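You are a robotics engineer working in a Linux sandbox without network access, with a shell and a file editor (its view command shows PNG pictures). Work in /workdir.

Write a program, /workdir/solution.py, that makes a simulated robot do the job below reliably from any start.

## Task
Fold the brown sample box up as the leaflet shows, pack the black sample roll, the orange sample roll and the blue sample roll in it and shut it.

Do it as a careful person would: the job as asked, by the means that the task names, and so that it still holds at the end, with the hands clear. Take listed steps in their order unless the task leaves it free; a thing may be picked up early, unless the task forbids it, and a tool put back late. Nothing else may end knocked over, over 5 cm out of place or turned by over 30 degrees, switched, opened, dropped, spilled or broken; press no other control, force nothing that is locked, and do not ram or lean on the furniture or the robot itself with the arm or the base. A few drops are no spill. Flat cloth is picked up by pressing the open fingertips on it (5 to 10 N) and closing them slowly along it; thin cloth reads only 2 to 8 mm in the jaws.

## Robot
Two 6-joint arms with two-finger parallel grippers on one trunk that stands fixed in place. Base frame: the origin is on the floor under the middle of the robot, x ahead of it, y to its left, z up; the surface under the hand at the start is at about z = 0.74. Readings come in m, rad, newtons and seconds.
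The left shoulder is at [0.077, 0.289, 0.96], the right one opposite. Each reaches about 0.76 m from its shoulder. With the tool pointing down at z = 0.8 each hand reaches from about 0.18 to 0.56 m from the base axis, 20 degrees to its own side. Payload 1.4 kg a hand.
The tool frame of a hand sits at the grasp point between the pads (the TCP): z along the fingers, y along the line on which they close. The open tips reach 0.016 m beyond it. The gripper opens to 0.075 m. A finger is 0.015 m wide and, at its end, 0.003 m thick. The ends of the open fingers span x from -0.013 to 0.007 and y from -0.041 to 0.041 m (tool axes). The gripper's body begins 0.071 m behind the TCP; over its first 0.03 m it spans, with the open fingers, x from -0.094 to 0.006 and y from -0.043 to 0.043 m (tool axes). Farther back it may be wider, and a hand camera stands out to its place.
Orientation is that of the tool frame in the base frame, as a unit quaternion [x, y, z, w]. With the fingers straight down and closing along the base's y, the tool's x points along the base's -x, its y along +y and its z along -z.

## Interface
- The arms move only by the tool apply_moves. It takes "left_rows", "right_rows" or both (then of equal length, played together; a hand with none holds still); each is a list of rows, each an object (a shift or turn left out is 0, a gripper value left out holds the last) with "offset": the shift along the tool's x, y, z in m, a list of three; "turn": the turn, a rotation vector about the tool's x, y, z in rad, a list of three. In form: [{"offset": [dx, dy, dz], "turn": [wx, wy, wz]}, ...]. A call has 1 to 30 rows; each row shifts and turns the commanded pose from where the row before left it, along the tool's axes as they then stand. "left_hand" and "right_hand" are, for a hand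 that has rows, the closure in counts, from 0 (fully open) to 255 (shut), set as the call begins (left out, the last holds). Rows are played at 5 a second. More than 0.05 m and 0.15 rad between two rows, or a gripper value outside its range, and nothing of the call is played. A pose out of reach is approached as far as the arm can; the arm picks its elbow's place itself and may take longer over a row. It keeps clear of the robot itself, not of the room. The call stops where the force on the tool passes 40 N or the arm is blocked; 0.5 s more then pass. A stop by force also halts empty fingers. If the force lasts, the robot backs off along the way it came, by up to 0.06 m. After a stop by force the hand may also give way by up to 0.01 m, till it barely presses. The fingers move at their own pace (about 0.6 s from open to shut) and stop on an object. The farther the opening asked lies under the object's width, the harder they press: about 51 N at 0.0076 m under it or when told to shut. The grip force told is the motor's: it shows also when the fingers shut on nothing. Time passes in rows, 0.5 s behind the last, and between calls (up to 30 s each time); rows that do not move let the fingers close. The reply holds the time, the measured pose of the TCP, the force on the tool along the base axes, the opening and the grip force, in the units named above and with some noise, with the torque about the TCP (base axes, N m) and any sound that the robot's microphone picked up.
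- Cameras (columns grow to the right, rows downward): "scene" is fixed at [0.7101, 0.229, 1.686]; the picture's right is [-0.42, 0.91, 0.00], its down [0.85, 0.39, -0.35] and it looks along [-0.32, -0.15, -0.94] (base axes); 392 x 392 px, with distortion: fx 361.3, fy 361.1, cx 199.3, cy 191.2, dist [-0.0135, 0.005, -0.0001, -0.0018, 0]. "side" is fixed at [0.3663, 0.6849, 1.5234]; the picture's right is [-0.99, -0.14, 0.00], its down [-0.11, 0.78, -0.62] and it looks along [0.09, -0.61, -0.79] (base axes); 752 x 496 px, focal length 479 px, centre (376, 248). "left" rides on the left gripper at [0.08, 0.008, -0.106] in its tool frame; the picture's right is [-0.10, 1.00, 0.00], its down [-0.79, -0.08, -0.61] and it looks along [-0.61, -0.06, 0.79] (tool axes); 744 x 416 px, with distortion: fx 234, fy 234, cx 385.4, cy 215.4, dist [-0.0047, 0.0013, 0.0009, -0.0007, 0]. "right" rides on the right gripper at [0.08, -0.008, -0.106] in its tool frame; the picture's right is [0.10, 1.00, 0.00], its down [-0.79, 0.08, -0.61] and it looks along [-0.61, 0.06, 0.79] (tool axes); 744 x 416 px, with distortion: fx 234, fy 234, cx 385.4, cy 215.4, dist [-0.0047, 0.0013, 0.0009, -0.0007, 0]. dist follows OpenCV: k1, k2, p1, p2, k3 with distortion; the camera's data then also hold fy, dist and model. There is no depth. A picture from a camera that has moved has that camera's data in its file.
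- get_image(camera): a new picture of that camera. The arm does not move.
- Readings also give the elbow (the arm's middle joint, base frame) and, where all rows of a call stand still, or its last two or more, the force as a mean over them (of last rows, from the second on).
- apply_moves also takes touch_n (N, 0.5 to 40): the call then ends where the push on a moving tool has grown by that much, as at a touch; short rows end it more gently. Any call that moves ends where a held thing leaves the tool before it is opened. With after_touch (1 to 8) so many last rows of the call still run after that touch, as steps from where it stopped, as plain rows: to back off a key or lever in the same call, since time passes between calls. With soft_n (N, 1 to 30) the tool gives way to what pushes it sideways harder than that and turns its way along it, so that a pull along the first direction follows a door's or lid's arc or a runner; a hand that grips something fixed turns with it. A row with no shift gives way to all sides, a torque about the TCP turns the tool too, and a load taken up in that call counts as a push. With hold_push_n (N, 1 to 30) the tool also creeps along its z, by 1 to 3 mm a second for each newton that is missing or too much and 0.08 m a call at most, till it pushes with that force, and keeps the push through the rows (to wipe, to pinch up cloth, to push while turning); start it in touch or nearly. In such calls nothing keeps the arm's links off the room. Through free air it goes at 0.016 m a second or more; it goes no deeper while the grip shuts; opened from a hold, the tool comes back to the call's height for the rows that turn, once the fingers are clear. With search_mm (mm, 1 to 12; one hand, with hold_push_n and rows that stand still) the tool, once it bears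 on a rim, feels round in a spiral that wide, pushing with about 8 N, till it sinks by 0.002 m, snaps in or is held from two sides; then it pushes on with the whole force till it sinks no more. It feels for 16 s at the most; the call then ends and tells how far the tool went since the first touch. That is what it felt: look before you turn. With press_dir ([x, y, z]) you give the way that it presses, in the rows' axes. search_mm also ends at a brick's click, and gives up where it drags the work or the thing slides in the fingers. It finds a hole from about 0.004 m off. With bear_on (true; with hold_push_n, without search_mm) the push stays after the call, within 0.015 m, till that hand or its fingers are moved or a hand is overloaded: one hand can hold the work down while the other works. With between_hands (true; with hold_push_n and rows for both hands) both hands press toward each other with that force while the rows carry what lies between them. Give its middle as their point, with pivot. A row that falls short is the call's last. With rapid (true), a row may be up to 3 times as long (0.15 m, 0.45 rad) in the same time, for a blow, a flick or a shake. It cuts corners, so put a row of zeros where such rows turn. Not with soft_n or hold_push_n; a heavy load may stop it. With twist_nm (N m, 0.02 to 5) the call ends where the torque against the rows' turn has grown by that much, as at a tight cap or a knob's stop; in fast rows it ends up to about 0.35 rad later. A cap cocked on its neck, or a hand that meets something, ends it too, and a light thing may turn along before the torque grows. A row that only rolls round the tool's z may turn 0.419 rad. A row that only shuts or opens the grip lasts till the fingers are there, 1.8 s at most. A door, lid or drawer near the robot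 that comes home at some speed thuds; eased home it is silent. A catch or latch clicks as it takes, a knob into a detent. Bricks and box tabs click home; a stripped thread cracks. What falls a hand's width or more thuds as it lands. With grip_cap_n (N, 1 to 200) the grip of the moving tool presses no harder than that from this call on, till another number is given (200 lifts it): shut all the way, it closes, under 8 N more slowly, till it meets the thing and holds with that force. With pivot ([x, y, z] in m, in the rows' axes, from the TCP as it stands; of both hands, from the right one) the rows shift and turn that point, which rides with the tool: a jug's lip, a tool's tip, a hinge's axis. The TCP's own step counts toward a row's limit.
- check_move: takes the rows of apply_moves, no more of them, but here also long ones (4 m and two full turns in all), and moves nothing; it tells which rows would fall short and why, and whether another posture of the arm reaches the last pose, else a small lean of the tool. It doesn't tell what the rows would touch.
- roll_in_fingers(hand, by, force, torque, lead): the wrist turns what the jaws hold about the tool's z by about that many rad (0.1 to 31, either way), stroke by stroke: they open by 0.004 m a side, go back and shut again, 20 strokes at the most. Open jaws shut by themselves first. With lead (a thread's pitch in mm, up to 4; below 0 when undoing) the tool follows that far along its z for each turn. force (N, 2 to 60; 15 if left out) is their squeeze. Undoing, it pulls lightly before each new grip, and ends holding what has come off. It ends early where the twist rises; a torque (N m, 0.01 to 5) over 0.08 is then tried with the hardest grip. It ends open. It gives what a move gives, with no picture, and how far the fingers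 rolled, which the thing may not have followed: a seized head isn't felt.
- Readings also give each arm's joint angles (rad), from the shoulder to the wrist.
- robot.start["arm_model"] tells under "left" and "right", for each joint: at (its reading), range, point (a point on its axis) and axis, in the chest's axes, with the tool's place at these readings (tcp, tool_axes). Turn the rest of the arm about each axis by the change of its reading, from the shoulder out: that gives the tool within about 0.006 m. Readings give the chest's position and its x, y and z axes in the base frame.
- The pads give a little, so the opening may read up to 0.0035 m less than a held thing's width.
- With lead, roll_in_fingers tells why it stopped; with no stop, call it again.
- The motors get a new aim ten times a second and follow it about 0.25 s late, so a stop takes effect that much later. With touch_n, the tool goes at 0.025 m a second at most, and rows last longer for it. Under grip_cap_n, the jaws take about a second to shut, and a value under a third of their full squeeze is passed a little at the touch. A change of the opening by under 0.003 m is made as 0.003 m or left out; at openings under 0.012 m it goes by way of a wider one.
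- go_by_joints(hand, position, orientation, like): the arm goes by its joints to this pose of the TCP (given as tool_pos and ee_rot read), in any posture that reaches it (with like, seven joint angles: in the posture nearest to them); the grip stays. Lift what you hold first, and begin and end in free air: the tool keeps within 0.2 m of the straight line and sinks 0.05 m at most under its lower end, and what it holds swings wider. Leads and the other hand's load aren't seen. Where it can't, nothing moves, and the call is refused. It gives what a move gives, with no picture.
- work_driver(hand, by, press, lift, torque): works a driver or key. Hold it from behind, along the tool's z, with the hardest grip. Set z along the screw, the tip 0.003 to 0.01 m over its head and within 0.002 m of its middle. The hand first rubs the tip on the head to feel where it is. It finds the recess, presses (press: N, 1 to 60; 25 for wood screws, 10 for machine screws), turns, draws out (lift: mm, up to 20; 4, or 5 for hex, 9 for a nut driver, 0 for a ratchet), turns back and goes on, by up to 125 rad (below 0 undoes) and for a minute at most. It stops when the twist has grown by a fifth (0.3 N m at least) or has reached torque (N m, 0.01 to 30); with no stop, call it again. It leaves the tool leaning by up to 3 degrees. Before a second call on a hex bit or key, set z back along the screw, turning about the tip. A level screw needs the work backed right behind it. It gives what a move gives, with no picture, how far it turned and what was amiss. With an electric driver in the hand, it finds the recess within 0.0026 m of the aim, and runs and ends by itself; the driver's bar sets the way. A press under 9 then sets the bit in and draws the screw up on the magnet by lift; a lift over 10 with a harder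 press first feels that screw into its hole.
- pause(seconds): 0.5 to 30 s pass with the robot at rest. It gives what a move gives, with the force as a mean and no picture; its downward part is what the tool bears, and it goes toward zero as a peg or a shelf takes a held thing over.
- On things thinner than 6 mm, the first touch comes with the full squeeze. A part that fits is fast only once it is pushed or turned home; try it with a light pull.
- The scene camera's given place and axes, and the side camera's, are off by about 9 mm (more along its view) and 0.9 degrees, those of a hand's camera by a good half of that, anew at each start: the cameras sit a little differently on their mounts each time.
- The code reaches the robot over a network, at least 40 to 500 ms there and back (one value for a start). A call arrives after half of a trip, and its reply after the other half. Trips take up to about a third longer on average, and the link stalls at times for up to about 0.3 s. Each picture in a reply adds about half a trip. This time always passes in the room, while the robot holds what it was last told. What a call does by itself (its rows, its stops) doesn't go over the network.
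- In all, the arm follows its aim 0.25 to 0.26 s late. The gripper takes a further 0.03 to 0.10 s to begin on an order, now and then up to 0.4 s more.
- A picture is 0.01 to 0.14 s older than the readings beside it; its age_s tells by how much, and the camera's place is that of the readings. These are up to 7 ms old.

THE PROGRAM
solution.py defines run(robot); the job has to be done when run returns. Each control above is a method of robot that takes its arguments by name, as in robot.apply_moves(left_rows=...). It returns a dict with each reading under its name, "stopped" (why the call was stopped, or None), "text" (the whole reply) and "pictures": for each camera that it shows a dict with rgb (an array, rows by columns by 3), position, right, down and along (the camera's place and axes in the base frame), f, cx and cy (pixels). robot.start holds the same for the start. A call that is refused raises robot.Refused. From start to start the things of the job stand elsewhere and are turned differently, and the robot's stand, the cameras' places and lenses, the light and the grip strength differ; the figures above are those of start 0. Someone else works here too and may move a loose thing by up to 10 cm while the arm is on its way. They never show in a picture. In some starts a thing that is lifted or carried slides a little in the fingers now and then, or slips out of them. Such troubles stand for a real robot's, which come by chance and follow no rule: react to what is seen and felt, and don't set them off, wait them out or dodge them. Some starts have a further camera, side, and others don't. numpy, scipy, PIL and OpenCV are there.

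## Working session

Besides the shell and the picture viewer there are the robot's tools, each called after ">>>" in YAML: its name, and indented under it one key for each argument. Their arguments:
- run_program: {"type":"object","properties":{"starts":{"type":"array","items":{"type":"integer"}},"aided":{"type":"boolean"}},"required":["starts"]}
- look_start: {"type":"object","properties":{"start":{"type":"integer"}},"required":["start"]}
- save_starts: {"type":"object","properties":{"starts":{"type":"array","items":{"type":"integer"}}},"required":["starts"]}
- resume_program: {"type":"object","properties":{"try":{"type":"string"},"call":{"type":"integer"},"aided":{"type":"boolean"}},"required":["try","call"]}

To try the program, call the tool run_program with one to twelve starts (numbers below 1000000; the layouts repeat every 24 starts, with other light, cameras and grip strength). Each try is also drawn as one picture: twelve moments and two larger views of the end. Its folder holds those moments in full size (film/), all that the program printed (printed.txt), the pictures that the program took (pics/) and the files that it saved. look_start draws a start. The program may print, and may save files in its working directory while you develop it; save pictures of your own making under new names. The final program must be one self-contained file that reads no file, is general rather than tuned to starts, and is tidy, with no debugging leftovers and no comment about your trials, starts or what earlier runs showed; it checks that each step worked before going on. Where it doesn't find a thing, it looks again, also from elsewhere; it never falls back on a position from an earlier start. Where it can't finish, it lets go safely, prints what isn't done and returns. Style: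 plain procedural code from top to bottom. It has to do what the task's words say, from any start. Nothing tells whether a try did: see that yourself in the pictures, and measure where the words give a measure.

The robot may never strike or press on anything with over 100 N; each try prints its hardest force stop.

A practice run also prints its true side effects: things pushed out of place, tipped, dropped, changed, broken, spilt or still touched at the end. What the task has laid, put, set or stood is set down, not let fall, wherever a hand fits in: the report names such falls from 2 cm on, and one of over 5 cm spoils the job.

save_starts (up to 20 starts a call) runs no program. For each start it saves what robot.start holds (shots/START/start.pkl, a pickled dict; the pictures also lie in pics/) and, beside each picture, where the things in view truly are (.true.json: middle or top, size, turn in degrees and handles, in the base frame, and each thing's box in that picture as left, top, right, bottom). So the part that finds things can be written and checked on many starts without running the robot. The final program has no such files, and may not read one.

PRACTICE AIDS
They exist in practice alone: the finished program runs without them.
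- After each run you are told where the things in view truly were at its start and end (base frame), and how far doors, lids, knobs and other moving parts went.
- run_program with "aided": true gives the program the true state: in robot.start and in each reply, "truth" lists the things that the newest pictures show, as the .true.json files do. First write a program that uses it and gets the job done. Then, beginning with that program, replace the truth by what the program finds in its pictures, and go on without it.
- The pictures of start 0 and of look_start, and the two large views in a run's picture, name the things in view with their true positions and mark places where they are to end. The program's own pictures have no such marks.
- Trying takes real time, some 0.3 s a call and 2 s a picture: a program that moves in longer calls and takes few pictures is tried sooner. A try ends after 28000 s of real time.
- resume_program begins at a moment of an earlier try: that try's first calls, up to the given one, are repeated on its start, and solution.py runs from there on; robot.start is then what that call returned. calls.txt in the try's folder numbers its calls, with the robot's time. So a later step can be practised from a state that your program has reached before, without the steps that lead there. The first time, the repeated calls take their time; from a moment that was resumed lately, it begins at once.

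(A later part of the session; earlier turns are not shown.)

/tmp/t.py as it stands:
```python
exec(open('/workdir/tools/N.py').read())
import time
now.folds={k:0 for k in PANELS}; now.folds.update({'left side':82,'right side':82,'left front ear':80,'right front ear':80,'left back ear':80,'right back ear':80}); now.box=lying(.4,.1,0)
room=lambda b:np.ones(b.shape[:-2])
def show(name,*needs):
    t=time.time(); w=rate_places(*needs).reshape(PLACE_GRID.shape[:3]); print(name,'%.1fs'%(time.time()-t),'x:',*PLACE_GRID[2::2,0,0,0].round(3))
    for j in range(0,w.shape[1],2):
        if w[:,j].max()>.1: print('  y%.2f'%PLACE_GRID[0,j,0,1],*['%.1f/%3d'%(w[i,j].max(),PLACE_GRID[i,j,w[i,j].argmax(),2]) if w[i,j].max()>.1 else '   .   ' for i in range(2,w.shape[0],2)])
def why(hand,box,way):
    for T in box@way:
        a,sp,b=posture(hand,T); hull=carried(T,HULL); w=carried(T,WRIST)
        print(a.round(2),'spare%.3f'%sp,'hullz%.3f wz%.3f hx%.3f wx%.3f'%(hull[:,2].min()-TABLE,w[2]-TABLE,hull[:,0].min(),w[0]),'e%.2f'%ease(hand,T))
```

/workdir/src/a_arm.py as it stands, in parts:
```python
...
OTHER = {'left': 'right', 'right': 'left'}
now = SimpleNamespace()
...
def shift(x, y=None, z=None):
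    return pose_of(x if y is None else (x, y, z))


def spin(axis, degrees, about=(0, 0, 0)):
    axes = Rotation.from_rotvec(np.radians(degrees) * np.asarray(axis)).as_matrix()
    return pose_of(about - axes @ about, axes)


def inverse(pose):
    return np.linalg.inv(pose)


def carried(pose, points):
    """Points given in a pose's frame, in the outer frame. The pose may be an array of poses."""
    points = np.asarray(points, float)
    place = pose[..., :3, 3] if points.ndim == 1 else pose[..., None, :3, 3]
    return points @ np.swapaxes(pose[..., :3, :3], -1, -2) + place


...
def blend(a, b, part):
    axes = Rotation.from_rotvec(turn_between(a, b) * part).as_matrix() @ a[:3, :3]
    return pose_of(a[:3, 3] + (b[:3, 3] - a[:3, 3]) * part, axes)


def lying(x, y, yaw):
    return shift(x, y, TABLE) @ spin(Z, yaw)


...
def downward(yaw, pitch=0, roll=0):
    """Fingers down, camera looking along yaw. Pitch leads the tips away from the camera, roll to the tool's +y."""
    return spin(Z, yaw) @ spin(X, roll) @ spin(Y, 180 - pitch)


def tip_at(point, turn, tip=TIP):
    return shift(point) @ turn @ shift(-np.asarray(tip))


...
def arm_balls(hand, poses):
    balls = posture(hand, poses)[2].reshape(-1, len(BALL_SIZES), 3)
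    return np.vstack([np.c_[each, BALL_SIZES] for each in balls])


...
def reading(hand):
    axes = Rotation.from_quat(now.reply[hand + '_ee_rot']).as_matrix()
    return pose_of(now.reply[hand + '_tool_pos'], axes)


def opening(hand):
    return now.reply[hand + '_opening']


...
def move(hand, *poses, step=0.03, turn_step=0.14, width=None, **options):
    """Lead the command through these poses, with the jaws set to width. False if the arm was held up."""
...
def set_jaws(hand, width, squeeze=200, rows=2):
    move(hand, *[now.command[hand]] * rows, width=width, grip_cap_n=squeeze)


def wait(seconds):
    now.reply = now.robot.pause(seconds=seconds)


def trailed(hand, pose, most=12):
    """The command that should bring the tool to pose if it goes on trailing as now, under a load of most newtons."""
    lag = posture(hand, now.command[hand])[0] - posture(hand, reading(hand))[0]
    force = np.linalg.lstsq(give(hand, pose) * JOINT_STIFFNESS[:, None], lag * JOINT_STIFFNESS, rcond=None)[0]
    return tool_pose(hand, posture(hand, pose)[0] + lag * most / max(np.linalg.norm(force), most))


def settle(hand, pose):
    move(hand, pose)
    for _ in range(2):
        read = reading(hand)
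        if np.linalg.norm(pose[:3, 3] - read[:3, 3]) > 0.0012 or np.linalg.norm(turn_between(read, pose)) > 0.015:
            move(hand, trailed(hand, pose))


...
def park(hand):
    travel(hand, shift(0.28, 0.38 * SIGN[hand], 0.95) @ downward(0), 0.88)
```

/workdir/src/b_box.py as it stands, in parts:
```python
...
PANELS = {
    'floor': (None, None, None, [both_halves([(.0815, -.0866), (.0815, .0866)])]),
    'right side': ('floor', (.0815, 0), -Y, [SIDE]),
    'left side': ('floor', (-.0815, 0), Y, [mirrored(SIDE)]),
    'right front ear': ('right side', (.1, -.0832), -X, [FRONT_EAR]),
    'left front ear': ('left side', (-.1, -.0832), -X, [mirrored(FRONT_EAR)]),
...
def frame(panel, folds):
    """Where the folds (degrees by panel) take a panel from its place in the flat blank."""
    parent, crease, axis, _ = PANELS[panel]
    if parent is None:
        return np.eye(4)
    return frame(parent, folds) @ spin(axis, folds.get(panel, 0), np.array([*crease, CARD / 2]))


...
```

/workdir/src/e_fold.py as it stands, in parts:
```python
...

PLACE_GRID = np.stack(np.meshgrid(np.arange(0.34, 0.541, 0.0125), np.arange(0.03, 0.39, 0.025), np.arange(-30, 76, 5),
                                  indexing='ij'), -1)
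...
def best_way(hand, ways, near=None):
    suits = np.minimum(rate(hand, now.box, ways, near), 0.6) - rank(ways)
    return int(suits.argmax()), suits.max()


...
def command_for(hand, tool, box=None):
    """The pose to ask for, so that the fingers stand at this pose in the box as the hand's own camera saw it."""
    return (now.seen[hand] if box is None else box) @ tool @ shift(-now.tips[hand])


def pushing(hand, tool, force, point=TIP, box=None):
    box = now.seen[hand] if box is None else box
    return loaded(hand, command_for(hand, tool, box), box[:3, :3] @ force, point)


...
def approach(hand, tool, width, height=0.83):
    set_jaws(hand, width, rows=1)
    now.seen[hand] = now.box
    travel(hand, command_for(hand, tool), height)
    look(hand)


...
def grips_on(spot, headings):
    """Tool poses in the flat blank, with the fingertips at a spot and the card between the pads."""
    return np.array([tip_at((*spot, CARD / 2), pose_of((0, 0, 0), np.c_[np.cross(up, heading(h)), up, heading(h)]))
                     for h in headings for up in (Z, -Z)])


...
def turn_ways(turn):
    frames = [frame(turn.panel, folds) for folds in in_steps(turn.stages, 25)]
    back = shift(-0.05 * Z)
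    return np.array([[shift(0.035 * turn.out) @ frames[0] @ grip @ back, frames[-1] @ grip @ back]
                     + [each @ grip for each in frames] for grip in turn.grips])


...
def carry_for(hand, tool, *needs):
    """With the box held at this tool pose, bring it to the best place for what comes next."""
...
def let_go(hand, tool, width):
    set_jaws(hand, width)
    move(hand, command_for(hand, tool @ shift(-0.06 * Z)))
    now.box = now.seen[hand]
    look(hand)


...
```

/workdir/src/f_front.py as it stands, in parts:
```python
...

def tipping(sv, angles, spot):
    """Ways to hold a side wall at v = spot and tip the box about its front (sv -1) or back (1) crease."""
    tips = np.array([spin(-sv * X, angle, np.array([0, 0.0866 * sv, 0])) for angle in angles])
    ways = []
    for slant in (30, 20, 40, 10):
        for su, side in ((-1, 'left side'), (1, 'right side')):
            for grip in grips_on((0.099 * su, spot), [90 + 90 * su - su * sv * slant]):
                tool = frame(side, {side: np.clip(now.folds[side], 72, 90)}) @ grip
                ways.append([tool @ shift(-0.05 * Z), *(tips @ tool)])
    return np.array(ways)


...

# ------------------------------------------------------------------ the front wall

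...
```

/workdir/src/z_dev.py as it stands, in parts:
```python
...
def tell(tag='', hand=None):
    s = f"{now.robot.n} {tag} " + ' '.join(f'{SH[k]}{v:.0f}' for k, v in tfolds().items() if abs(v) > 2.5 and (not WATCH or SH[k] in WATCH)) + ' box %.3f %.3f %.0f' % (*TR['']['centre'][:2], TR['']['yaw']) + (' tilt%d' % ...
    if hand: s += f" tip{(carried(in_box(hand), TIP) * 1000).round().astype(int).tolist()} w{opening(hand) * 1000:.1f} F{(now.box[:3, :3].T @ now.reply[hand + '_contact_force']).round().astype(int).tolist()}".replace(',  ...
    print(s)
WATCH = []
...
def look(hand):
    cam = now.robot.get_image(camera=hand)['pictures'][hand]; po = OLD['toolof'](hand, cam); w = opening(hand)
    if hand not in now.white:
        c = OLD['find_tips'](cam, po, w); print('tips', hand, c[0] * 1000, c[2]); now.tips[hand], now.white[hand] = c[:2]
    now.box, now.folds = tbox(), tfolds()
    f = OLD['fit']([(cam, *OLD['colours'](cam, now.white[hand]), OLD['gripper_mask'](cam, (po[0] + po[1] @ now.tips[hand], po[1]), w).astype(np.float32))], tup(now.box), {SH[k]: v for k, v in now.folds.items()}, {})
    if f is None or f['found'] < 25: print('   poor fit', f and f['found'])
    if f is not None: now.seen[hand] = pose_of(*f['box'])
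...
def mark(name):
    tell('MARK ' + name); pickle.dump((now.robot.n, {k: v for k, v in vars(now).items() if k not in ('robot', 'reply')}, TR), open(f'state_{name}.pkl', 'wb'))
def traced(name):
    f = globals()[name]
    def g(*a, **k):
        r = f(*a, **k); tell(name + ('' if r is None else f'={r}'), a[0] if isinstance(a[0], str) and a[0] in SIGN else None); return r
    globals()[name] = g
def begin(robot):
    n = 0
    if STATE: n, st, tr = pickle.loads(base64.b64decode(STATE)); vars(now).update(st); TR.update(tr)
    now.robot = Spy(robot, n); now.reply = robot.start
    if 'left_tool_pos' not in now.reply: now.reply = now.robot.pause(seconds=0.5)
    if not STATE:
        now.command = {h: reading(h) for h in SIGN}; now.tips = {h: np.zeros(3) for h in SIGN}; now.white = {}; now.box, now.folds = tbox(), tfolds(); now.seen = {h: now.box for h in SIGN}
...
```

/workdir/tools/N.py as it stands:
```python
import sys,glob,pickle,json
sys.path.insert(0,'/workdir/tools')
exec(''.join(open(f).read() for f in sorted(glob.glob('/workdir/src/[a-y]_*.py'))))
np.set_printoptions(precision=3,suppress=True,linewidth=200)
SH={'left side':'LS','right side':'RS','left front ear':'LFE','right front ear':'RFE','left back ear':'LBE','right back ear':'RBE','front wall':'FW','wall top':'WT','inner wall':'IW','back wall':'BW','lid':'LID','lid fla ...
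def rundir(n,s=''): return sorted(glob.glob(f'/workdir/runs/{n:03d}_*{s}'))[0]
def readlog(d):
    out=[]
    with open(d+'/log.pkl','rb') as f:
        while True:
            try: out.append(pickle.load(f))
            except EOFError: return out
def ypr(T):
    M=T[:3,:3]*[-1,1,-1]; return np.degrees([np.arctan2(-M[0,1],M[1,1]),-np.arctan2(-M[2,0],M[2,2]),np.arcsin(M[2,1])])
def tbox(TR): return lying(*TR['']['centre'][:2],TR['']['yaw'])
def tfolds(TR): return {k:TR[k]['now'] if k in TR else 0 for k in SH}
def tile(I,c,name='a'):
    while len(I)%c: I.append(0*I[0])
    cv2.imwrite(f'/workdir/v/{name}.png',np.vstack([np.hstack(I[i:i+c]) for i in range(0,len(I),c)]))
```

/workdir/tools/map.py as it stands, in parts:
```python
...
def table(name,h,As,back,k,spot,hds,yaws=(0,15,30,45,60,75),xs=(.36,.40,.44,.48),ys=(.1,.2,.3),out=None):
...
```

```bash
cd /workdir; cat > /tmp/w2.py <<'E'
exec(open('/tmp/t.py').read())
now.folds.update({'left side':89,'right side':89})
def wing_ways(wing,b,slants=(35,28,45),a0=50):
    su=np.sign(PANELS[wing][1][0]); ways=[]
    for s in slants:
      for g in grips_on((su*.093,.255),[-90-su*s]):
        if s<55 and g[0,0]*su>0: continue
        T=[frame(wing,{'back wall':b,wing:a})@g for a in (a0,80,120,150)]
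        ways.append([T[0]@shift(-.04*Z),*T,T[1]@shift(-.04*Z)])
    return np.array(ways)
if __name__=='__main__':
  for b in (30,40,55,70):
    for w in ('right lid wing','left lid wing'): show(f'{w} {b}',('left',wing_ways(w,b)))
    show(f'wings {b}',('left',wing_ways('right lid wing',b)),('left',wing_ways('left lid wing',b)))
E
python3 /tmp/w2.py | grep -v "y0.3[38]"
```

```text
right lid wing 30 0.2s x: 0.365 0.39 0.415 0.44 0.465 0.49 0.515 0.54
  y0.03    .    0.1/ 20 0.2/ 20 0.3/ 25 0.4/ 30 0.6/ 35 0.6/ 40 0.6/ 40
  y0.08    .       .       .    0.2/ 30 0.2/ 30 0.4/ 35 0.6/ 40 0.6/ 45
  y0.13    .       .       .       .    0.1/ 35 0.3/ 40 0.4/ 55 0.6/ 60
  y0.18    .       .       .       .       .    0.2/ 45 0.3/ 45 0.5/ 65
  y0.23    .       .       .       .       .       .    0.2/ 50 0.4/ 55
  y0.28    .       .       .       .       .       .    0.1/ 55 0.4/ 60
left lid wing 30 0.1s x: 0.365 0.39 0.415 0.44 0.465 0.49 0.515 0.54
  y0.03    .       .       .       .    0.1/ 10 0.2/ 15 0.4/ 20 0.6/ 25
  y0.08    .       .       .       .       .    0.1/ 20 0.3/ 20 0.5/ 30
  y0.13    .       .       .       .       .       .    0.1/ 25 0.4/ 30
  y0.18    .       .       .       .       .       .       .    0.3/ 35
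  y0.23    .       .       .       .       .       .       .    0.1/ 35
wings 30 0.1s x: 0.365 0.39 0.415 0.44 0.465 0.49 0.515 0.54
  y0.03    .       .       .       .       .       .       .    0.3/ 35
  y0.08    .       .       .       .       .       .       .    0.2/ 35
right lid wing 40 0.1s x: 0.365 0.39 0.415 0.44 0.465 0.49 0.515 0.54
  y0.03 0.2/ 20 0.4/ 25 0.5/ 30 0.5/ 35 0.6/ 40 0.6/ 40 0.6/ 45 0.6/ 45
  y0.08    .    0.1/ 30 0.3/ 30 0.5/ 35 0.6/ 40 0.6/ 45 0.6/ 45 0.6/ 50
  y0.13    .       .    0.1/ 35 0.4/ 40 0.4/ 45 0.6/ 50 0.6/ 50 0.6/ 55
  y0.18    .       .       .    0.2/ 45 0.4/ 50 0.5/ 55 0.6/ 55 0.6/ 60
  y0.23    .       .       .       .    0.3/ 55 0.4/ 60 0.6/ 65 0.6/ 65
  y0.28    .       .       .       .    0.1/ 60 0.3/ 60 0.5/ 65 0.6/ 70
left lid wing 40 0.1s x: 0.365 0.39 0.415 0.44 0.465 0.49 0.515 0.54
  y0.03    .       .       .       .    0.2/ 15 0.5/ 20 0.6/ 25 0.6/ 25
  y0.08    .       .       .       .    0.2/ 15 0.4/ 20 0.6/ 30 0.6/ 30
  y0.13    .       .       .       .       .    0.3/ 25 0.6/ 30 0.6/ 35
  y0.18    .       .       .       .       .    0.2/ 30 0.5/ 35 0.6/ 40
  y0.23    .       .       .       .       .       .    0.3/ 40 0.5/ 45
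  y0.28    .       .       .       .       .       .    0.2/ 40 0.4/ 50
wings 40 0.1s x: 0.365 0.39 0.415 0.44 0.465 0.49 0.515 0.54
  y0.03    .       .       .       .       .    0.1/ 30 0.3/ 40 0.5/ 45
  y0.08    .       .       .       .       .       .    0.3/ 40 0.5/ 45
  y0.13    .       .       .       .       .       .    0.1/ 45 0.5/ 50
  y0.18    .       .       .       .       .       .       .    0.3/ 55
  y0.23    .       .       .       .       .       .       .    0.2/ 55
  y0.28    .       .       .       .       .       .       .    0.1/ 60
right lid wing 55 0.1s x: 0.365 0.39 0.415 0.44 0.465 0.49 0.515 0.54
  y0.03    .    0.4/ 35 0.5/ 45 0.6/ 50 0.6/ 55 0.6/ 55 0.6/ 60 0.6/ 65
  y0.08    .    0.3/ 40 0.5/ 50 0.6/ 55 0.6/ 55 0.6/ 60 0.6/ 65 0.6/ 65
  y0.13    .    0.2/ 40 0.5/ 50 0.6/ 55 0.6/ 60 0.6/ 65 0.6/ 65 0.6/ 70
  y0.18    .       .    0.3/ 55 0.5/ 60 0.6/ 65 0.6/ 70 0.6/ 70 0.6/ 75
  y0.23    .       .    0.2/ 60 0.4/ 65 0.6/ 75 0.6/ 75 0.6/ 75 0.6/ 75
  y0.28    .       .       .    0.3/ 70 0.5/ 75 0.5/ 75 0.4/ 75 0.3/ 75
left lid wing 55 0.1s x: 0.365 0.39 0.415 0.44 0.465 0.49 0.515 0.54
  y0.03    .       .       .    0.2/ 15 0.5/ 25 0.6/ 30 0.6/ 30 0.6/ 35
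  y0.08    .       .       .    0.2/ 15 0.5/ 25 0.6/ 30 0.6/ 35 0.6/ 40
  y0.13    .       .       .    0.1/ 15 0.5/ 30 0.6/ 35 0.6/ 40 0.6/ 40
  y0.18    .       .       .    0.1/ 20 0.5/ 75 0.6/ 40 0.6/ 45 0.6/ 45
  y0.23    .       .       .    0.1/ 75 0.5/ 75 0.6/ 45 0.6/ 50 0.6/ 50
  y0.28    .       .       .    0.1/ 75 0.5/ 75 0.6/ 55 0.6/ 55 0.6/ 55
wings 55 0.1s x: 0.365 0.39 0.415 0.44 0.465 0.49 0.515 0.54
  y0.03    .       .       .       .    0.2/ 45 0.6/ 55 0.6/ 60 0.6/ 60
  y0.08    .       .       .       .    0.3/ 75 0.6/ 60 0.6/ 65 0.6/ 65
  y0.13    .       .       .       .    0.4/ 75 0.6/ 65 0.6/ 65 0.6/ 70
  y0.18    .       .       .       .    0.5/ 75 0.6/ 70 0.6/ 70 0.6/ 75
  y0.23    .       .       .    0.1/ 75 0.5/ 75 0.6/ 75 0.6/ 75 0.6/ 75
  y0.28    .       .       .    0.1/ 75 0.5/ 75 0.5/ 75 0.4/ 75 0.3/ 75
right lid wing 70 0.1s x: 0.365 0.39 0.415 0.44 0.465 0.49 0.515 0.54
  y0.03 0.4/ 75 0.3/ 75 0.2/ 75    .       .       .       .       .   
  y0.08 0.4/ 75 0.3/ 75 0.2/ 75 0.1/ 75    .       .       .       .   
  y0.13 0.4/ 75 0.3/ 75 0.3/ 75 0.1/ 75    .       .       .       .   
  y0.18 0.3/ 75 0.3/ 75 0.2/ 75 0.1/ 75    .       .       .       .   
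  y0.23 0.2/ 75 0.2/ 75    .       .       .       .       .       .   
left lid wing 70 0.1s x: 0.365 0.39 0.415 0.44 0.465 0.49 0.515 0.54
  y0.03    .    0.1/ 15 0.1/ 20 0.2/ 25    .       .       .       .   
  y0.08    .    0.1/ 15 0.2/ 40 0.3/ 30 0.2/ 30    .       .       .   
  y0.13 0.1/ 65 0.2/ 60 0.3/ 50 0.4/ 35 0.3/ 35 0.2/ 40    .       .   
  y0.18 0.2/ 70 0.3/ 60 0.4/ 50 0.5/ 40 0.4/ 45 0.3/ 45 0.2/ 45    .   
  y0.23 0.3/ 70 0.4/ 65 0.5/ 55 0.5/ 45 0.4/ 50 0.4/ 50 0.2/ 50    .   
  y0.28 0.4/ 75 0.4/ 65 0.5/ 55 0.5/ 55 0.5/ 55 0.4/ 55 0.2/ 60    .   
wings 70 0.1s x: 0.365 0.39 0.415 0.44 0.465 0.49 0.515 0.54
  y0.13 0.1/ 65    .       .       .       .       .       .       .   
  y0.18 0.2/ 70 0.2/ 70 0.1/ 70    .       .       .       .       .   
  y0.23 0.2/ 75 0.2/ 75    .       .       .       .       .       .   
```

```bash
cd /workdir; cat > src/g_lid.py <<'E'


# ------------------------------------------------------------------ the lid's flap and wings

def flap_turn():
    flap = 'lid flap'
    return SimpleNamespace(panel=flap, out=Y, width=0.04, hold=90,
                           grips=grips_on((0, 0.3025), -90 + np.array([0, 10, -10, 20, -20])),
                           stages=[{flap: 62}, {flap: 155}, {flap: 98}])


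def wing_turn(wing):
    su = np.sign(PANELS[wing][1][0])
    return SimpleNamespace(panel=wing, out=su * X, width=0.04, hold=90,
                           grips=grips_on((0.0915 * su, 0.2), 90 + 90 * su + su * np.array([0, 15, -15, 30, -30, 40])),
                           stages=[{wing: 62}, {wing: 148}, {wing: 90}])
E
sed -i 's/np.arange(-30, 76, 5)/np.arange(-50, 76, 5)/' src/e_fold.py
cat > /tmp/w2.py <<'E'
exec(open('/tmp/t.py').read())
now.folds.update({'left side':89,'right side':89})
show('flap',('left',turn_ways(flap_turn())))
for w in ('right lid wing','left lid wing'): show(w,('left',turn_ways(wing_turn(w))))
show('both',*[('left',turn_ways(wing_turn(w))) for w in ('right lid wing','left lid wing')])
E
python3 /tmp/w2.py; cat tools/top.py | head -30
```

```text
flap 1.2s x: 0.365 0.39 0.415 0.44 0.465 0.49 0.515 0.54
  y0.03 0.1/-10 0.1/ -5 0.1/  0    .       .       .       .       .   
  y0.08 0.1/ -5 0.1/  0 0.1/  0 0.1/  5    .       .       .       .   
  y0.13 0.1/  0 0.1/  5 0.1/  5 0.1/ 10 0.1/ 10    .       .       .   
  y0.18    .       .    0.1/ 10 0.1/ 15 0.1/ 15 0.1/ 20    .       .   
  y0.23    .       .       .       .       .       .       .       .   
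right lid wing 1.0s x: 0.365 0.39 0.415 0.44 0.465 0.49 0.515 0.54
  y0.03    .       .    0.2/ 30 0.4/ 35 0.5/ 45 0.6/ 50 0.6/ 50 0.6/ 55
  y0.08    .       .       .    0.4/ 40 0.5/ 45 0.6/ 50 0.6/ 55 0.6/ 55
  y0.13    .       .       .    0.1/ 45 0.4/ 45 0.5/ 55 0.6/ 60 0.6/ 60
  y0.18    .       .       .       .    0.2/ 50 0.4/ 55 0.6/ 60 0.6/ 65
  y0.23    .       .       .       .       .    0.2/ 60 0.5/ 70 0.6/ 70
  y0.28    .       .       .       .       .    0.1/ 60 0.4/ 75 0.5/ 75
  y0.33    .       .       .       .       .       .    0.2/ 70 0.4/ 75
  y0.38    .       .       .       .       .       .       .       .   
left lid wing 0.9s x: 0.365 0.39 0.415 0.44 0.465 0.49 0.515 0.54
  y0.18    .       .       .       .       .       .       .       .   
  y0.23 0.3/-50    .       .       .       .       .       .       .   
  y0.28 0.3/-50 0.2/-50    .       .       .       .       .       .   
  y0.33 0.3/-50 0.3/-50    .       .       .       .       .       .   
  y0.38 0.3/-50 0.3/-50    .       .       .       .       .       .   
both 0.9s x: 0.365 0.39 0.415 0.44 0.465 0.49 0.515 0.54
  y0.38    .       .       .       .       .       .       .       .   
exec(open('/workdir/tools/L.py').read())
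I=[]
for s in range(24):
    cam=start(s)['pictures']['scene']
    xs=np.arange(0.9,0.0,-0.004); ys=np.arange(0.62,-0.5,-0.004); X=np.stack([*np.meshgrid(xs,ys,indexing='ij'),np.full((len(xs),len(ys)),Z0)],-1)
    q=project(cam,X); im=sample(cam['rgb'],q)[...,::-1].copy()
    P=lambda x,y:(int((0.62-y)/.004),int((0.9-x)/.004))
    for x in (.2,.4,.6): cv2.line(im,P(x,.62),P(x,.58),(0,0,255),1)
    for p in ((.4,0),(.06,.3),(.06,-.3)): cv2.circle(im,P(*p),2,(0,0,255),-1)
    cv2.putText(im,str(s),(3,14),0,.5,(0,0,255),2); I.append(im)
tile(I,6)
```

View /workdir/start0/pics/000_side.png

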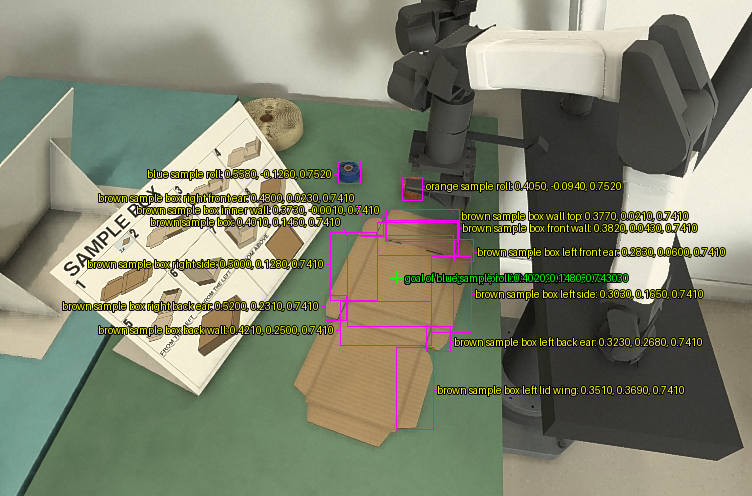

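```bash
cd /workdir; cat > /tmp/w2.py <<'E'
exec(open('/tmp/t.py').read())
now.folds.update({'left side':89,'right side':89})
w=turn_ways(flap_turn()); 
for i in (0,1): why('left',lying(.4,.1,5),w[i]); print()
w=turn_ways(wing_turn('left lid wing'))
for i in (0,1): why('left',lying(.38,.3,-45),w[i]); print()
E
python3 /tmp/w2.py
```

```text
[-0.73  0.59  1.85  1.01  1.19  2.43] spare0.159 hullz0.095 wz0.220 hx0.267 wx0.318 e-1.41
[-0.17  0.23  2.25  0.65  1.71  3.05] spare0.240 hullz0.112 wz0.246 hx0.279 wx0.334 e-3.48
[-0.59  0.6   2.07  0.72  1.15  2.59] spare0.201 hullz0.051 wz0.176 hx0.273 wx0.323 e-1.93
[-0.35  0.4   2.26  0.5   1.49  2.88] spare0.242 hullz0.063 wz0.198 hx0.277 wx0.330 e-2.89
[-0.07  0.4   2.32  0.42  1.89 -3.13] spare0.255 hullz0.057 wz0.189 hx0.281 wx0.337 e-3.72
[ 0.17  0.61  2.22  0.53  2.27 -2.8 ] spare0.233 hullz0.040 wz0.149 hx0.284 wx0.343 e-2.65
[ 0.32  0.98  1.95  0.92  2.55 -2.34] spare0.177 hullz0.006 wz0.085 hx0.288 wx0.347 e-1.12
[ 0.2   0.67  2.19  0.58  2.33 -2.73] spare0.225 hullz0.036 wz0.139 hx0.285 wx0.343 e-2.41
[ 0.02  0.46  2.3   0.43  2.04 -3.02] spare0.251 hullz0.052 wz0.177 hx0.282 wx0.339 e-3.36
[-0.2   0.38  2.31  0.43  1.71  3.03] spare0.253 hullz0.062 wz0.197 hx0.279 wx0.334 e-3.40

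[-0.61  0.82  1.44  1.14  1.15 -0.58] spare0.090 hullz0.095 wz0.220 hx0.269 wx0.406 e1.00
[-0.15  0.51  1.84  0.78  1.71 -0.07] spare0.157 hullz0.112 wz0.246 hx0.281 wx0.422 e1.00
[-0.48  0.81  1.66  0.87  1.12 -0.44] spare0.125 hullz0.051 wz0.176 hx0.274 wx0.411 e1.00
[-0.29  0.64  1.85  0.66  1.49 -0.2 ] spare0.158 hullz0.063 wz0.198 hx0.278 wx0.417 e1.00
[-0.08  0.64  1.9   0.6   1.89  0.01] spare0.168 hullz0.057 wz0.189 hx0.282 wx0.424 e1.00
[0.11 0.8  1.81 0.7  2.28 0.26] spare0.151 hullz0.040 wz0.149 hx0.286 wx0.430 e1.00
[0.23 1.12 1.53 1.08 2.61 0.66] spare0.104 hullz0.006 wz0.085 hx0.289 wx0.434 e0.13
[0.14 0.85 1.78 0.74 2.35 0.32] spare0.145 hullz0.036 wz0.139 hx0.287 wx0.431 e1.00
[-0.    0.68  1.89  0.62  2.04  0.09] spare0.165 hullz0.052 wz0.177 hx0.284 wx0.427 e1.00
[-0.17  0.62  1.9   0.61  1.71 -0.09] spare0.167 hullz0.062 wz0.197 hx0.280 wx0.421 e1.00

[-0.79  0.62  1.79  0.74  1.08  3.14] spare0.146 hullz0.095 wz0.219 hx0.289 wx0.329 e-3.76
[-0.41  0.66  1.59  0.9   1.57 -2.77] spare0.113 hullz0.114 wz0.248 hx0.370 wx0.436 e-2.53
[-0.64  0.72  1.83  0.52  1.09 -2.97] spare0.154 hullz0.051 wz0.175 hx0.330 wx0.371 e-3.22
[-0.46  0.72  1.71  0.67  1.46 -2.82] spare0.133 hullz0.062 wz0.197 hx0.360 wx0.420 e-2.70
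[-0.3   0.87  1.46  0.93  1.8  -2.64] spare0.093 hullz0.059 wz0.192 hx0.390 wx0.472 e-2.12
[-0.18  1.16  1.05  1.33  2.08 -2.43] spare0.041 hullz0.044 wz0.160 hx0.419 wx0.519 e-1.39
[-0.09  1.69  0.24  2.01  2.28 -2.14] spare-0.016 hullz0.019 wz0.106 hx0.445 wx0.554 e-1.74
[-0.17  1.2   0.99  1.39  2.1  -2.4 ] spare0.036 hullz0.042 wz0.155 hx0.422 wx0.523 e-1.31
[-0.27  0.92  1.39  1.    1.86 -2.61] spare0.084 hullz0.056 wz0.187 hx0.396 wx0.482 e-1.99
[-0.41  0.75  1.65  0.74  1.57 -2.77] spare0.122 hullz0.064 wz0.198 hx0.370 wx0.436 e-2.53

[-0.79  0.93  1.21  1.    1.08 -0.  ] spare0.060 hullz0.095 wz0.219 hx0.305 wx0.391 e1.00
[-0.48  1.01  0.95  1.18  1.57  0.31] spare0.032 hullz0.114 wz0.248 hx0.386 wx0.498 e0.70
[-0.67  1.01  1.27  0.81  1.09  0.14] spare0.066 hullz0.051 wz0.175 hx0.346 wx0.433 e1.00
[-0.52  1.03  1.11  0.96  1.46  0.27] spare0.049 hullz0.062 wz0.197 hx0.376 wx0.482 e1.00
[-0.38  1.24  0.73  1.28  1.81  0.42] spare0.015 hullz0.059 wz0.192 hx0.409 wx0.534 e0.28
[-0.27  1.55  0.24  1.7   2.11  0.61] spare-0.030 hullz0.044 wz0.160 hx0.441 wx0.581 e-0.84
[-0.19  1.67  0.24  1.96  2.35  0.9 ] spare-0.083 hullz0.019 wz0.106 hx0.467 wx0.616 e-2.17
[-0.26  1.56  0.24  1.72  2.14  0.64] spare-0.035 hullz0.042 wz0.155 hx0.444 wx0.585 e-0.97
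[-0.36  1.33  0.57  1.38  1.88  0.45] spare0.007 hullz0.056 wz0.187 hx0.416 wx0.544 e0.08
[-0.48  1.07  1.03  1.03  1.57  0.31] spare0.040 hullz0.064 wz0.198 hx0.386 wx0.498 e0.90
```

```bash
cd /workdir; python3 - <<'E'
s=open('src/f_front.py').read()
a=s.index('def tipping(sv'); b=s.index('# ------------------------------------------------------------------ the front wall')
s=s[:a]+'''def tipping(sv, most):
    """Ways to hold a side wall and tip the box about its front (sv -1) or back (1) crease."""
    tips = np.array([spin(-sv * X, angle, np.array([0, 0.0866 * sv, 0])) for angle in np.linspace(0, most, 8)])
    ways = []
    for slant in most / 2 + np.array([-5, -15, 5, -25]):
        for su, side in ((-1, 'left side'), (1, 'right side')):
            for grip in grips_on((0.099 * su, 0.05 * sv), [90 + 90 * su - su * sv * slant]):
                tool = frame(side, {side: np.clip(now.folds[side], 72, 90)}) @ grip
                ways.append([tool @ shift(-0.05 * Z), *(tips @ tool)])
    return np.array(ways)


def take_from_above(hand, tool, width=0.04):
    approach(hand, tool @ shift(-0.05 * Z), width)
    settle(hand, command_for(hand, tool @ shift(-0.03 * Z)))
    look(hand)
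    move(hand, trailed(hand, command_for(hand, tool)), step=0.015)
    set_jaws(hand, 0, 60, 4)
    return 0.001 < opening(hand)


def tip_box(hand, ways, *needs):
    """Tip the box onto its front or back wall: the table bends that wall, which then stays off the table."""
    index, suits = best_way(hand, ways)
    print('tip', index, suits)
    tools = ways[index, 1:]
    if take_from_above(hand, tools[0]):
        for i, tool in enumerate(tools[1:]):
            move(hand, pushing(hand, tool, -min(3 + i, 6) * Z))
            tell('  tip', hand)
        wait(30)
        move(hand, *[command_for(hand, tool) for tool in tools[::-1]])
        carry_for(hand, shift(0.004 * Z) @ tools[0], *needs)
    let_go(hand, tools[0], 0.04)


'''+s[b:]
open('src/f_front.py','w').write(s)
E
cat > src/g_lid.py <<'E'


# ------------------------------------------------------------------ the lid's wings and flap

WINGS = ('right lid wing', 'left lid wing')
BACK = shift(-0.04 * Z)


def front_holds():
    tools = np.array([tip_at((u, -0.083, 0.018), downward(yaw, pitch)) for pitch in (0, 15, 28)
                      for u in (0, -0.04) for yaw in (0, 180)])
    return np.stack([tools, tools @ BACK, shift(-0.015 * Z) @ tools], 1)


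def hold_front(hand, work, push=15):
    """Grip the finished front wall and press it on the table, clear of the poses at which the other hand will work."""
    ways = front_holds()
    index, suits = best_way(hand, ways, arm_balls(OTHER[hand], now.box @ work))
    print('front hold', index, suits)
    take_from_above(hand, ways[index, 0])
    move(hand, pushing(hand, ways[index, 0], -push * Z), step=0.012)
    return ways[index, 0]


def lid_turn(panel, grip, rest, stages):
    """Tool poses that lead a held panel through stages of its own angle and the back wall's, with the way in and out."""
    tools = [frame(panel, {**now.folds, 'back wall': rest + raised, panel: angle}) @ grip for angle, raised in stages]
    return [tools[0] @ BACK, *tools, tools[-1] @ BACK]


def wing_ways(wing, rest):
    su = np.sign(PANELS[wing][1][0])
    return np.array([lid_turn(wing, grips_on((0.093 * su, 0.255), [-90 - su * slant])[int(su > 0)], rest,
                              [(first, 0), (75, up * 0.6), (100, up), (125, up), (153, up), (120, up / 2), (90, 0)])
                     for first in (25, 40, 55) for slant in (36, 28, 45) for up in (0, 15, 28, -8)])


def flap_ways(rest):
    return np.array([lid_turn('lid flap', grip, rest, [(first, 0), (55, -5), (80, -10), (103, -15), (125, -20), (75, 0)])
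                     for first in (15, 35) for grip in grips_on((0, 0.3), -90 + np.array([0, 15, -15, 30, -30]))])


def fold_in_air(hand, way, seconds):
    """Take a panel of the raised lid by its faces, turn it well past square and keep it there a while."""
    take_from_above(hand, way[1], 0.045)
    tell('  taken', hand)
    peak = len(way) - (4 if len(way) > 8 else 3)
    for tool in way[2:peak + 1]:
        move(hand, command_for(hand, tool)); tell('  ', hand)
    for _ in range(seconds // 30):
        wait(30)
    tell('  held', hand)
    move(hand, *[command_for(hand, tool) for tool in way[peak + 1:-1]])
    set_jaws(hand, 0.03)
    move(hand, command_for(hand, way[-1]))
    look(hand)


FORK = 0.026


def flap_pinch_ways(rest):
    """One finger behind the lid, the other comes down on the flap."""
    return np.array([[frame('lid', {**now.folds, 'back wall': tilt}) @ shift(0, -depth, FORK / 2 - 0.004) @ grip
                      for depth, tilt in ((-0.04, rest), (-0.012, rest), (-0.006, top), (0.022, top), (-0.03, top))]
                     for top in (68, 58) for grip in grips_on((0, 0.2875), -90 + np.array([0, 15, -15]))])


def pinch_flap(hand):
    ways = flap_pinch_ways(now.folds['back wall'])
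    index, suits = best_way(hand, ways)
    print('pinch', index, suits)
    above, near, raised, down, clear = ways[index]
    approach(hand, above, FORK)
    above, near, raised, down, clear = flap_pinch_ways(now.folds['back wall'])[index]
    settle(hand, command_for(hand, near)); tell('  near', hand)
    move(hand, command_for(hand, raised)); tell('  raised', hand)
    for part in (0.4, 0.7, 1, 1):
        move(hand, trailed(hand, command_for(hand, blend(raised, down, part)), 20), step=0.01); tell('  down', hand)
    move(hand, *[command_for(hand, down)] * 5, width=0, grip_cap_n=60); tell('  shut', hand)
    wait(30)
    set_jaws(hand, FORK)
    move(hand, *[command_for(hand, tool) for tool in (raised, clear, above)])
    look(hand)
E
cat > /tmp/w2.py <<'E'
exec(open('/tmp/t.py').read())
now.folds.update({'left side':89,'right side':89})
H=('right',front_holds())
show('hold',H)
for rest in (42,):
  for w in WINGS: show(w,('left',wing_ways(w,rest)))
  show('both',H,*[('left',wing_ways(w,rest)) for w in WINGS])
  show('flap',('left',flap_ways(rest))); show('pinch',('left',flap_pinch_ways(rest)))
  show('all',H,*[('left',wing_ways(w,rest)) for w in WINGS],('left',flap_ways(rest)),('left',flap_pinch_ways(rest)))
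E
python3 /tmp/w2.py | grep -v "y0.3[38]"
```

```text
hold 0.5s x: 0.365 0.39 0.415 0.44 0.465 0.49 0.515 0.54
  y0.03 0.6/-50 0.6/-50 0.6/-50 0.6/-50 0.6/-50 0.6/-50 0.6/-50 0.6/-35
  y0.08 0.6/-50 0.6/-50 0.6/-50 0.6/-50 0.6/-50 0.6/-35 0.6/-25 0.6/-20
  y0.13 0.6/-50 0.6/-50 0.6/-50 0.6/-25 0.6/-20 0.6/-15 0.6/ -5 0.5/ 10
  y0.18 0.6/-50 0.6/ -5 0.6/  0 0.6/ -5 0.6/ 10 0.4/ 15 0.2/ 10    .   
  y0.23 0.6/ 30 0.6/ 25 0.5/ 20 0.3/ 20    .       .       .       .   
  y0.28 0.2/ 30    .       .       .       .       .       .       .   
right lid wing 3.9s x: 0.365 0.39 0.415 0.44 0.465 0.49 0.515 0.54
  y0.03 0.6/ 25 0.6/ 30 0.6/ 35 0.6/ 35 0.6/ 40 0.6/ 40 0.6/ 45 0.6/ 45
  y0.08 0.5/ 30 0.6/ 35 0.6/ 40 0.6/ 40 0.6/ 45 0.6/ 45 0.6/ 45 0.6/ 50
  y0.13 0.4/ 35 0.5/ 35 0.6/ 40 0.6/ 45 0.6/ 50 0.6/ 50 0.6/ 50 0.6/ 55
  y0.18 0.2/ 35 0.3/ 40 0.4/ 45 0.5/ 50 0.6/ 55 0.6/ 55 0.6/ 55 0.6/ 60
  y0.23    .    0.1/ 60 0.2/ 45 0.4/ 50 0.5/ 55 0.6/ 60 0.6/ 60 0.6/ 65
  y0.28    .       .    0.1/ 70 0.1/ 75 0.2/ 60 0.4/ 60 0.6/ 65 0.6/ 70
left lid wing 2.6s x: 0.365 0.39 0.415 0.44 0.465 0.49 0.515 0.54
  y0.03    .       .    0.1/  5 0.2/ 10 0.4/ 15 0.6/ 20 0.6/ 25 0.6/ 25
  y0.08    .       .       .    0.1/ 15 0.3/ 20 0.5/ 25 0.6/ 30 0.6/ 30
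  y0.13    .       .       .       .    0.2/ 20 0.4/ 30 0.6/ 35 0.6/ 35
  y0.18    .       .       .       .    0.1/ 25 0.4/ 30 0.5/ 35 0.6/ 40
  y0.23    .       .       .       .       .    0.1/ 35 0.4/ 40 0.6/ 45
  y0.28    .       .       .       .       .       .    0.2/ 45 0.4/ 50
both 2.0s x: 0.365 0.39 0.415 0.44 0.465 0.49 0.515 0.54
  y0.03    .       .       .       .       .    0.2/ 35 0.5/ 40 0.6/ 45
  y0.08    .       .       .       .       .    0.1/ 35 0.4/ 40 0.2/ 45
  y0.13    .       .       .       .       .       .    0.1/ 45    .   
flap 1.3s x: 0.365 0.39 0.415 0.44 0.465 0.49 0.515 0.54
  y0.03 0.6/-40 0.6/-35 0.6/-30 0.6/-25 0.6/-20 0.6/-20 0.6/-15 0.6/-10
  y0.08 0.6/-40 0.6/-35 0.6/-30 0.6/-25 0.6/-20 0.6/-15 0.6/-10 0.6/ -5
  y0.13 0.6/-40 0.6/-35 0.6/-30 0.6/-25 0.6/-20 0.6/-15 0.6/-10 0.6/ -5
  y0.18 0.6/-30 0.6/-30 0.6/-25 0.6/-20 0.6/-15 0.6/-10 0.6/ -5 0.6/  0
  y0.23 0.6/-25 0.6/-20 0.6/-20 0.6/-15 0.6/-10 0.6/ -5 0.6/  0 0.6/  5
  y0.28 0.6/-15 0.6/-15 0.6/-10 0.6/ -5 0.6/ -5 0.6/  0 0.6/  5 0.6/ 10
pinch 0.4s x: 0.365 0.39 0.415 0.44 0.465 0.49 0.515 0.54
  y0.03 0.6/ -5 0.6/ -5 0.6/ -5 0.6/  0 0.6/  0 0.6/  0 0.6/  5 0.6/ 10
  y0.08 0.5/  0 0.6/  0 0.6/  5 0.6/  5 0.6/  5 0.6/  5 0.6/ 10 0.6/ 10
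  y0.13 0.3/  5 0.5/  5 0.5/ 10 0.6/ 10 0.6/ 10 0.6/ 15 0.6/ 15 0.6/ 15
  y0.18    .    0.2/ 10 0.3/ 10 0.5/ 15 0.6/ 20 0.6/ 20 0.6/ 20 0.6/ 20
  y0.23    .       .    0.1/ 15 0.2/ 20 0.4/ 20 0.6/ 25 0.6/ 25 0.6/ 25
  y0.28    .       .       .       .    0.2/ 25 0.4/ 30 0.6/ 30 0.6/ 30
all 1.8s x: 0.365 0.39 0.415 0.44 0.465 0.49 0.515 0.54
  y0.08    .       .       .       .       .    0.1/ 35    .       .   
  y0.13    .       .       .       .       .       .    0.1/ 40    .   
```

```bash
cd /workdir; cat > /tmp/w2.py <<'E'
exec(open('/tmp/t.py').read())
now.folds.update({'left side':89,'right side':89})
H=('right',front_holds())
show('tip',('left',tipping(1,98)))
for rest in (53,):
  for w in WINGS: show(w,H,('left',wing_ways(w,rest)))
  show('both',H,*[('left',wing_ways(w,rest)) for w in WINGS])
  show('flap',H,('left',flap_ways(rest)),('left',flap_pinch_ways(rest)))
w=wing_ways(WINGS[1],53); now.box=lying(.43,.1,30); i,s=best_way('left',w); print(i,s); why('left',now.box,w[i])
E
python3 /tmp/w2.py | grep -v "y0.[23][38]"
```

```text
tip 1.8s x: 0.365 0.39 0.415 0.44 0.465 0.49 0.515 0.54
  y0.08 0.1/ -5    .       .    0.1/-10    .       .       .       .   
  y0.13 0.2/  5 0.1/  5 0.2/  0 0.1/  0    .       .       .       .   
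  y0.18 0.1/-25 0.2/ 15 0.2/ 10 0.1/ 10 0.1/  5    .       .       .   
right lid wing 1.6s x: 0.365 0.39 0.415 0.44 0.465 0.49 0.515 0.54
  y0.03 0.5/ 30 0.6/ 40 0.6/ 45 0.6/ 45 0.6/ 50 0.6/ 55 0.6/ 55 0.3/ 50
  y0.08 0.4/ 35 0.6/ 45 0.6/ 50 0.6/ 50 0.6/ 55 0.6/ 55 0.3/ 55    .   
  y0.13 0.3/ 50 0.6/ 60 0.6/ 55 0.6/ 55 0.5/ 55 0.3/ 50    .       .   
  y0.18 0.4/ 55 0.5/ 60 0.5/ 55 0.3/ 55 0.1/ 50    .       .       .   
left lid wing 1.5s x: 0.365 0.39 0.415 0.44 0.465 0.49 0.515 0.54
  y0.03    .       .    0.1/  5 0.4/ 15 0.6/ 20 0.6/ 25 0.6/ 25 0.6/ 30
  y0.08    .       .       .    0.3/ 15 0.6/ 25 0.6/ 30 0.6/ 30 0.6/ 30
  y0.13    .       .       .    0.2/ 20 0.5/ 30 0.6/ 35 0.5/ 30 0.2/ 30
  y0.18    .       .       .    0.1/ 25 0.4/ 35 0.3/ 30    .       .   
both 2.2s x: 0.365 0.39 0.415 0.44 0.465 0.49 0.515 0.54
  y0.03    .       .       .       .    0.2/ 40 0.6/ 50 0.6/ 55 0.3/ 50
  y0.08    .       .       .       .    0.2/ 45 0.6/ 55 0.3/ 55    .   
  y0.13    .       .       .       .    0.2/ 60 0.3/ 50    .       .   
  y0.18    .       .       .       .    0.1/ 50    .       .       .   
flap 1.2s x: 0.365 0.39 0.415 0.44 0.465 0.49 0.515 0.54
  y0.03 0.6/-10 0.6/-10 0.6/ -5 0.6/ -5 0.6/  0 0.6/  0 0.6/  5 0.6/  5
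  y0.08 0.6/ -5 0.6/ -5 0.6/  0 0.6/  0 0.6/  0 0.6/  5 0.6/  5 0.6/ 10
  y0.13 0.6/  0 0.6/  5 0.6/  5 0.6/  5 0.6/  5 0.6/ 10 0.6/ 10 0.5/ 10
  y0.18 0.5/  5 0.5/ 10 0.6/ 10 0.6/ 10 0.6/ 15 0.4/ 15 0.2/ 10    .   
24 -0.05267245931185226
[ 0.85 -0.31  2.32  0.96  1.89 -0.72] spare0.254 hullz0.218 wz0.349 hx0.172 wx0.192 e0.78
[ 0.79 -0.23  2.42  0.76  1.88 -0.78] spare0.278 hullz0.181 wz0.311 hx0.186 wx0.206 e0.03
[ 0.61 -0.09  2.24  0.9   1.69 -0.65] spare0.236 hullz0.191 wz0.325 hx0.208 wx0.258 e0.54
[ 0.39  0.09  2.05  1.04  1.47 -0.52] spare0.197 hullz0.192 wz0.327 hx0.212 wx0.319 e1.00
[ 0.18  0.26  1.92  1.16  1.27 -0.4 ] spare0.171 hullz0.181 wz0.311 hx0.219 wx0.364 e1.00
[-0.03  0.42  1.87  1.24  1.06 -0.26] spare0.161 hullz0.159 wz0.276 hx0.229 wx0.384 e0.82
[ 0.22  0.23  1.94  1.14  1.31 -0.42] spare0.175 hullz0.184 wz0.316 hx0.218 wx0.356 e1.00
[ 0.48  0.02  2.12  0.99  1.56 -0.57] spare0.211 hullz0.195 wz0.329 hx0.210 wx0.296 e0.99
[ 0.48 -0.02  1.99  1.15  1.56 -0.57] spare0.186 hullz0.235 wz0.369 hx0.210 wx0.296 e1.00
```

```bash
cd /workdir; python3 - <<'E'
s=open('src/g_lid.py').read()
s=s.replace('''def lid_turn(''','''def lid_pusher(tilt, lean, aside, edge):
    """The shut fingers behind the lid, a little below its upper edge, with the lid tilted so far from lying open."""
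    back = min(tilt * 0.85, 90)
    behind = 0.003 + 0.025 * np.tan(np.radians(max(90 - tilt - lean, 0)))
    spot = carried(frame('lid', {'back wall': back, 'lid': tilt - back}), (0, edge - 0.025, -behind))
    return tip_at(spot, spin(-X, lean) @ downward(0, aside))


def swing_ways(first, last, edge):
    return np.array([[shift(0, 0.02, 0.05) @ tools[0], shift(0.02 * Y) @ tools[0], *tools]
                     for lean in (30, 20) for aside in (0, 15, 28)
                     for tools in [[lid_pusher(tilt, lean, aside, edge) for tilt in np.linspace(first, last, 7)]]])


def lid_tilt():
    return now.folds['back wall'] + now.folds['lid']


def raise_back_wall(hand):
    ways = swing_ways(lid_tilt(), 106, 0.3175)
    index, suits = best_way(hand, ways, arm_balls(OTHER[hand], reading(OTHER[hand])))
    print('swing', index, suits)
    approach(hand, ways[index, 0], 0)
    for tool in ways[index, 1:]:
        move(hand, trailed(hand, command_for(hand, tool), 4)); tell('  ', hand)
    wait(30)
    move(hand, *[command_for(hand, tool) for tool in (*ways[index, :3:-1], shift(0.05 * Z) @ ways[index, 4])])
    look(hand)


def lid_turn(''')
open('src/g_lid.py','w').write(s)
E
cat > /tmp/w2.py <<'E'
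exec(open('/tmp/t.py').read())
now.folds.update({'left side':89,'right side':89})
H=('right',front_holds())
show('tip+swing',('left',tipping(1,70)),H,('left',swing_ways(33,106,.3175)))
E
python3 /tmp/w2.py
cat > exp/g1.py <<'E'
for n in ('carry_for','let_go','hold_front','raise_back_wall','fold_in_air','pinch_flap'): traced(n)
def shift_held(tool,*needs):
    old=now.seen['right']; move('right',command_for('right',shift(.004*Z)@tool))
    carry_for('right',shift(.004*Z)@tool,*needs); now.box=now.seen['right']@inverse(old)@now.box
    move('right',pushing('right',tool,-15*Z),step=.012)
def run(robot):
    begin(robot); WATCH[:]='LBE RBE BW LID FL LW RW'.split()
    park('right'); park('left')
    H=('right',front_holds()); S=('left',swing_ways(33,106,.3175))
    tip_box('left',tipping(1,70),H,S); park('left'); mark('tipped')
    tool=hold_front('right',S[1][0]); raise_back_wall('left'); park('left'); now.tool=tool; mark('bw')
    H=('right',np.array([[tool,shift(-.015*Z)@tool]]))
    for w,sec in zip(WINGS,(30,120)):
        shift_held(tool,H,('left',wing_ways(w,now.folds['back wall'])))
        ways=wing_ways(w,now.folds['back wall']); i,s=best_way('left',ways,arm_balls('right',reading('right'))); print('wing',i,s)
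        fold_in_air('left',ways[i],sec); park('left'); mark(w[0]+'w')
    shift_held(tool,H,('left',flap_ways(now.folds['back wall'])),('left',flap_pinch_ways(now.folds['back wall'])))
    ways=flap_ways(now.folds['back wall']); i,s=best_way('left',ways,arm_balls('right',reading('right'))); print('flap',i,s)
    fold_in_air('left',ways[i],30); mark('flap')
    pinch_flap('left'); park('left'); mark('pinched')
E
./mk g1 55 above 381
```

```text
tip+swing 2.3s x: 0.365 0.39 0.415 0.44 0.465 0.49 0.515 0.54
  y0.03 0.6/  0 0.6/-20 0.6/-20 0.6/-20 0.6/-15 0.6/-10 0.5/-10 0.4/ -5
  y0.08 0.6/  0 0.6/-25 0.6/-20 0.6/-15 0.6/-10 0.6/-10 0.6/ -5 0.4/ -5
  y0.13 0.6/-10 0.6/ -5 0.6/-15 0.6/-10 0.6/-10 0.6/ -5 0.6/  0 0.5/  5
  y0.18 0.6/-20 0.6/ -5 0.6/  0 0.6/ -5 0.6/ 10 0.4/ 15 0.2/ 10    .   
  y0.23 0.3/  5 0.3/ 10 0.4/ 10 0.3/ 20    .       .       .       .   
resume 055_start16 381
```

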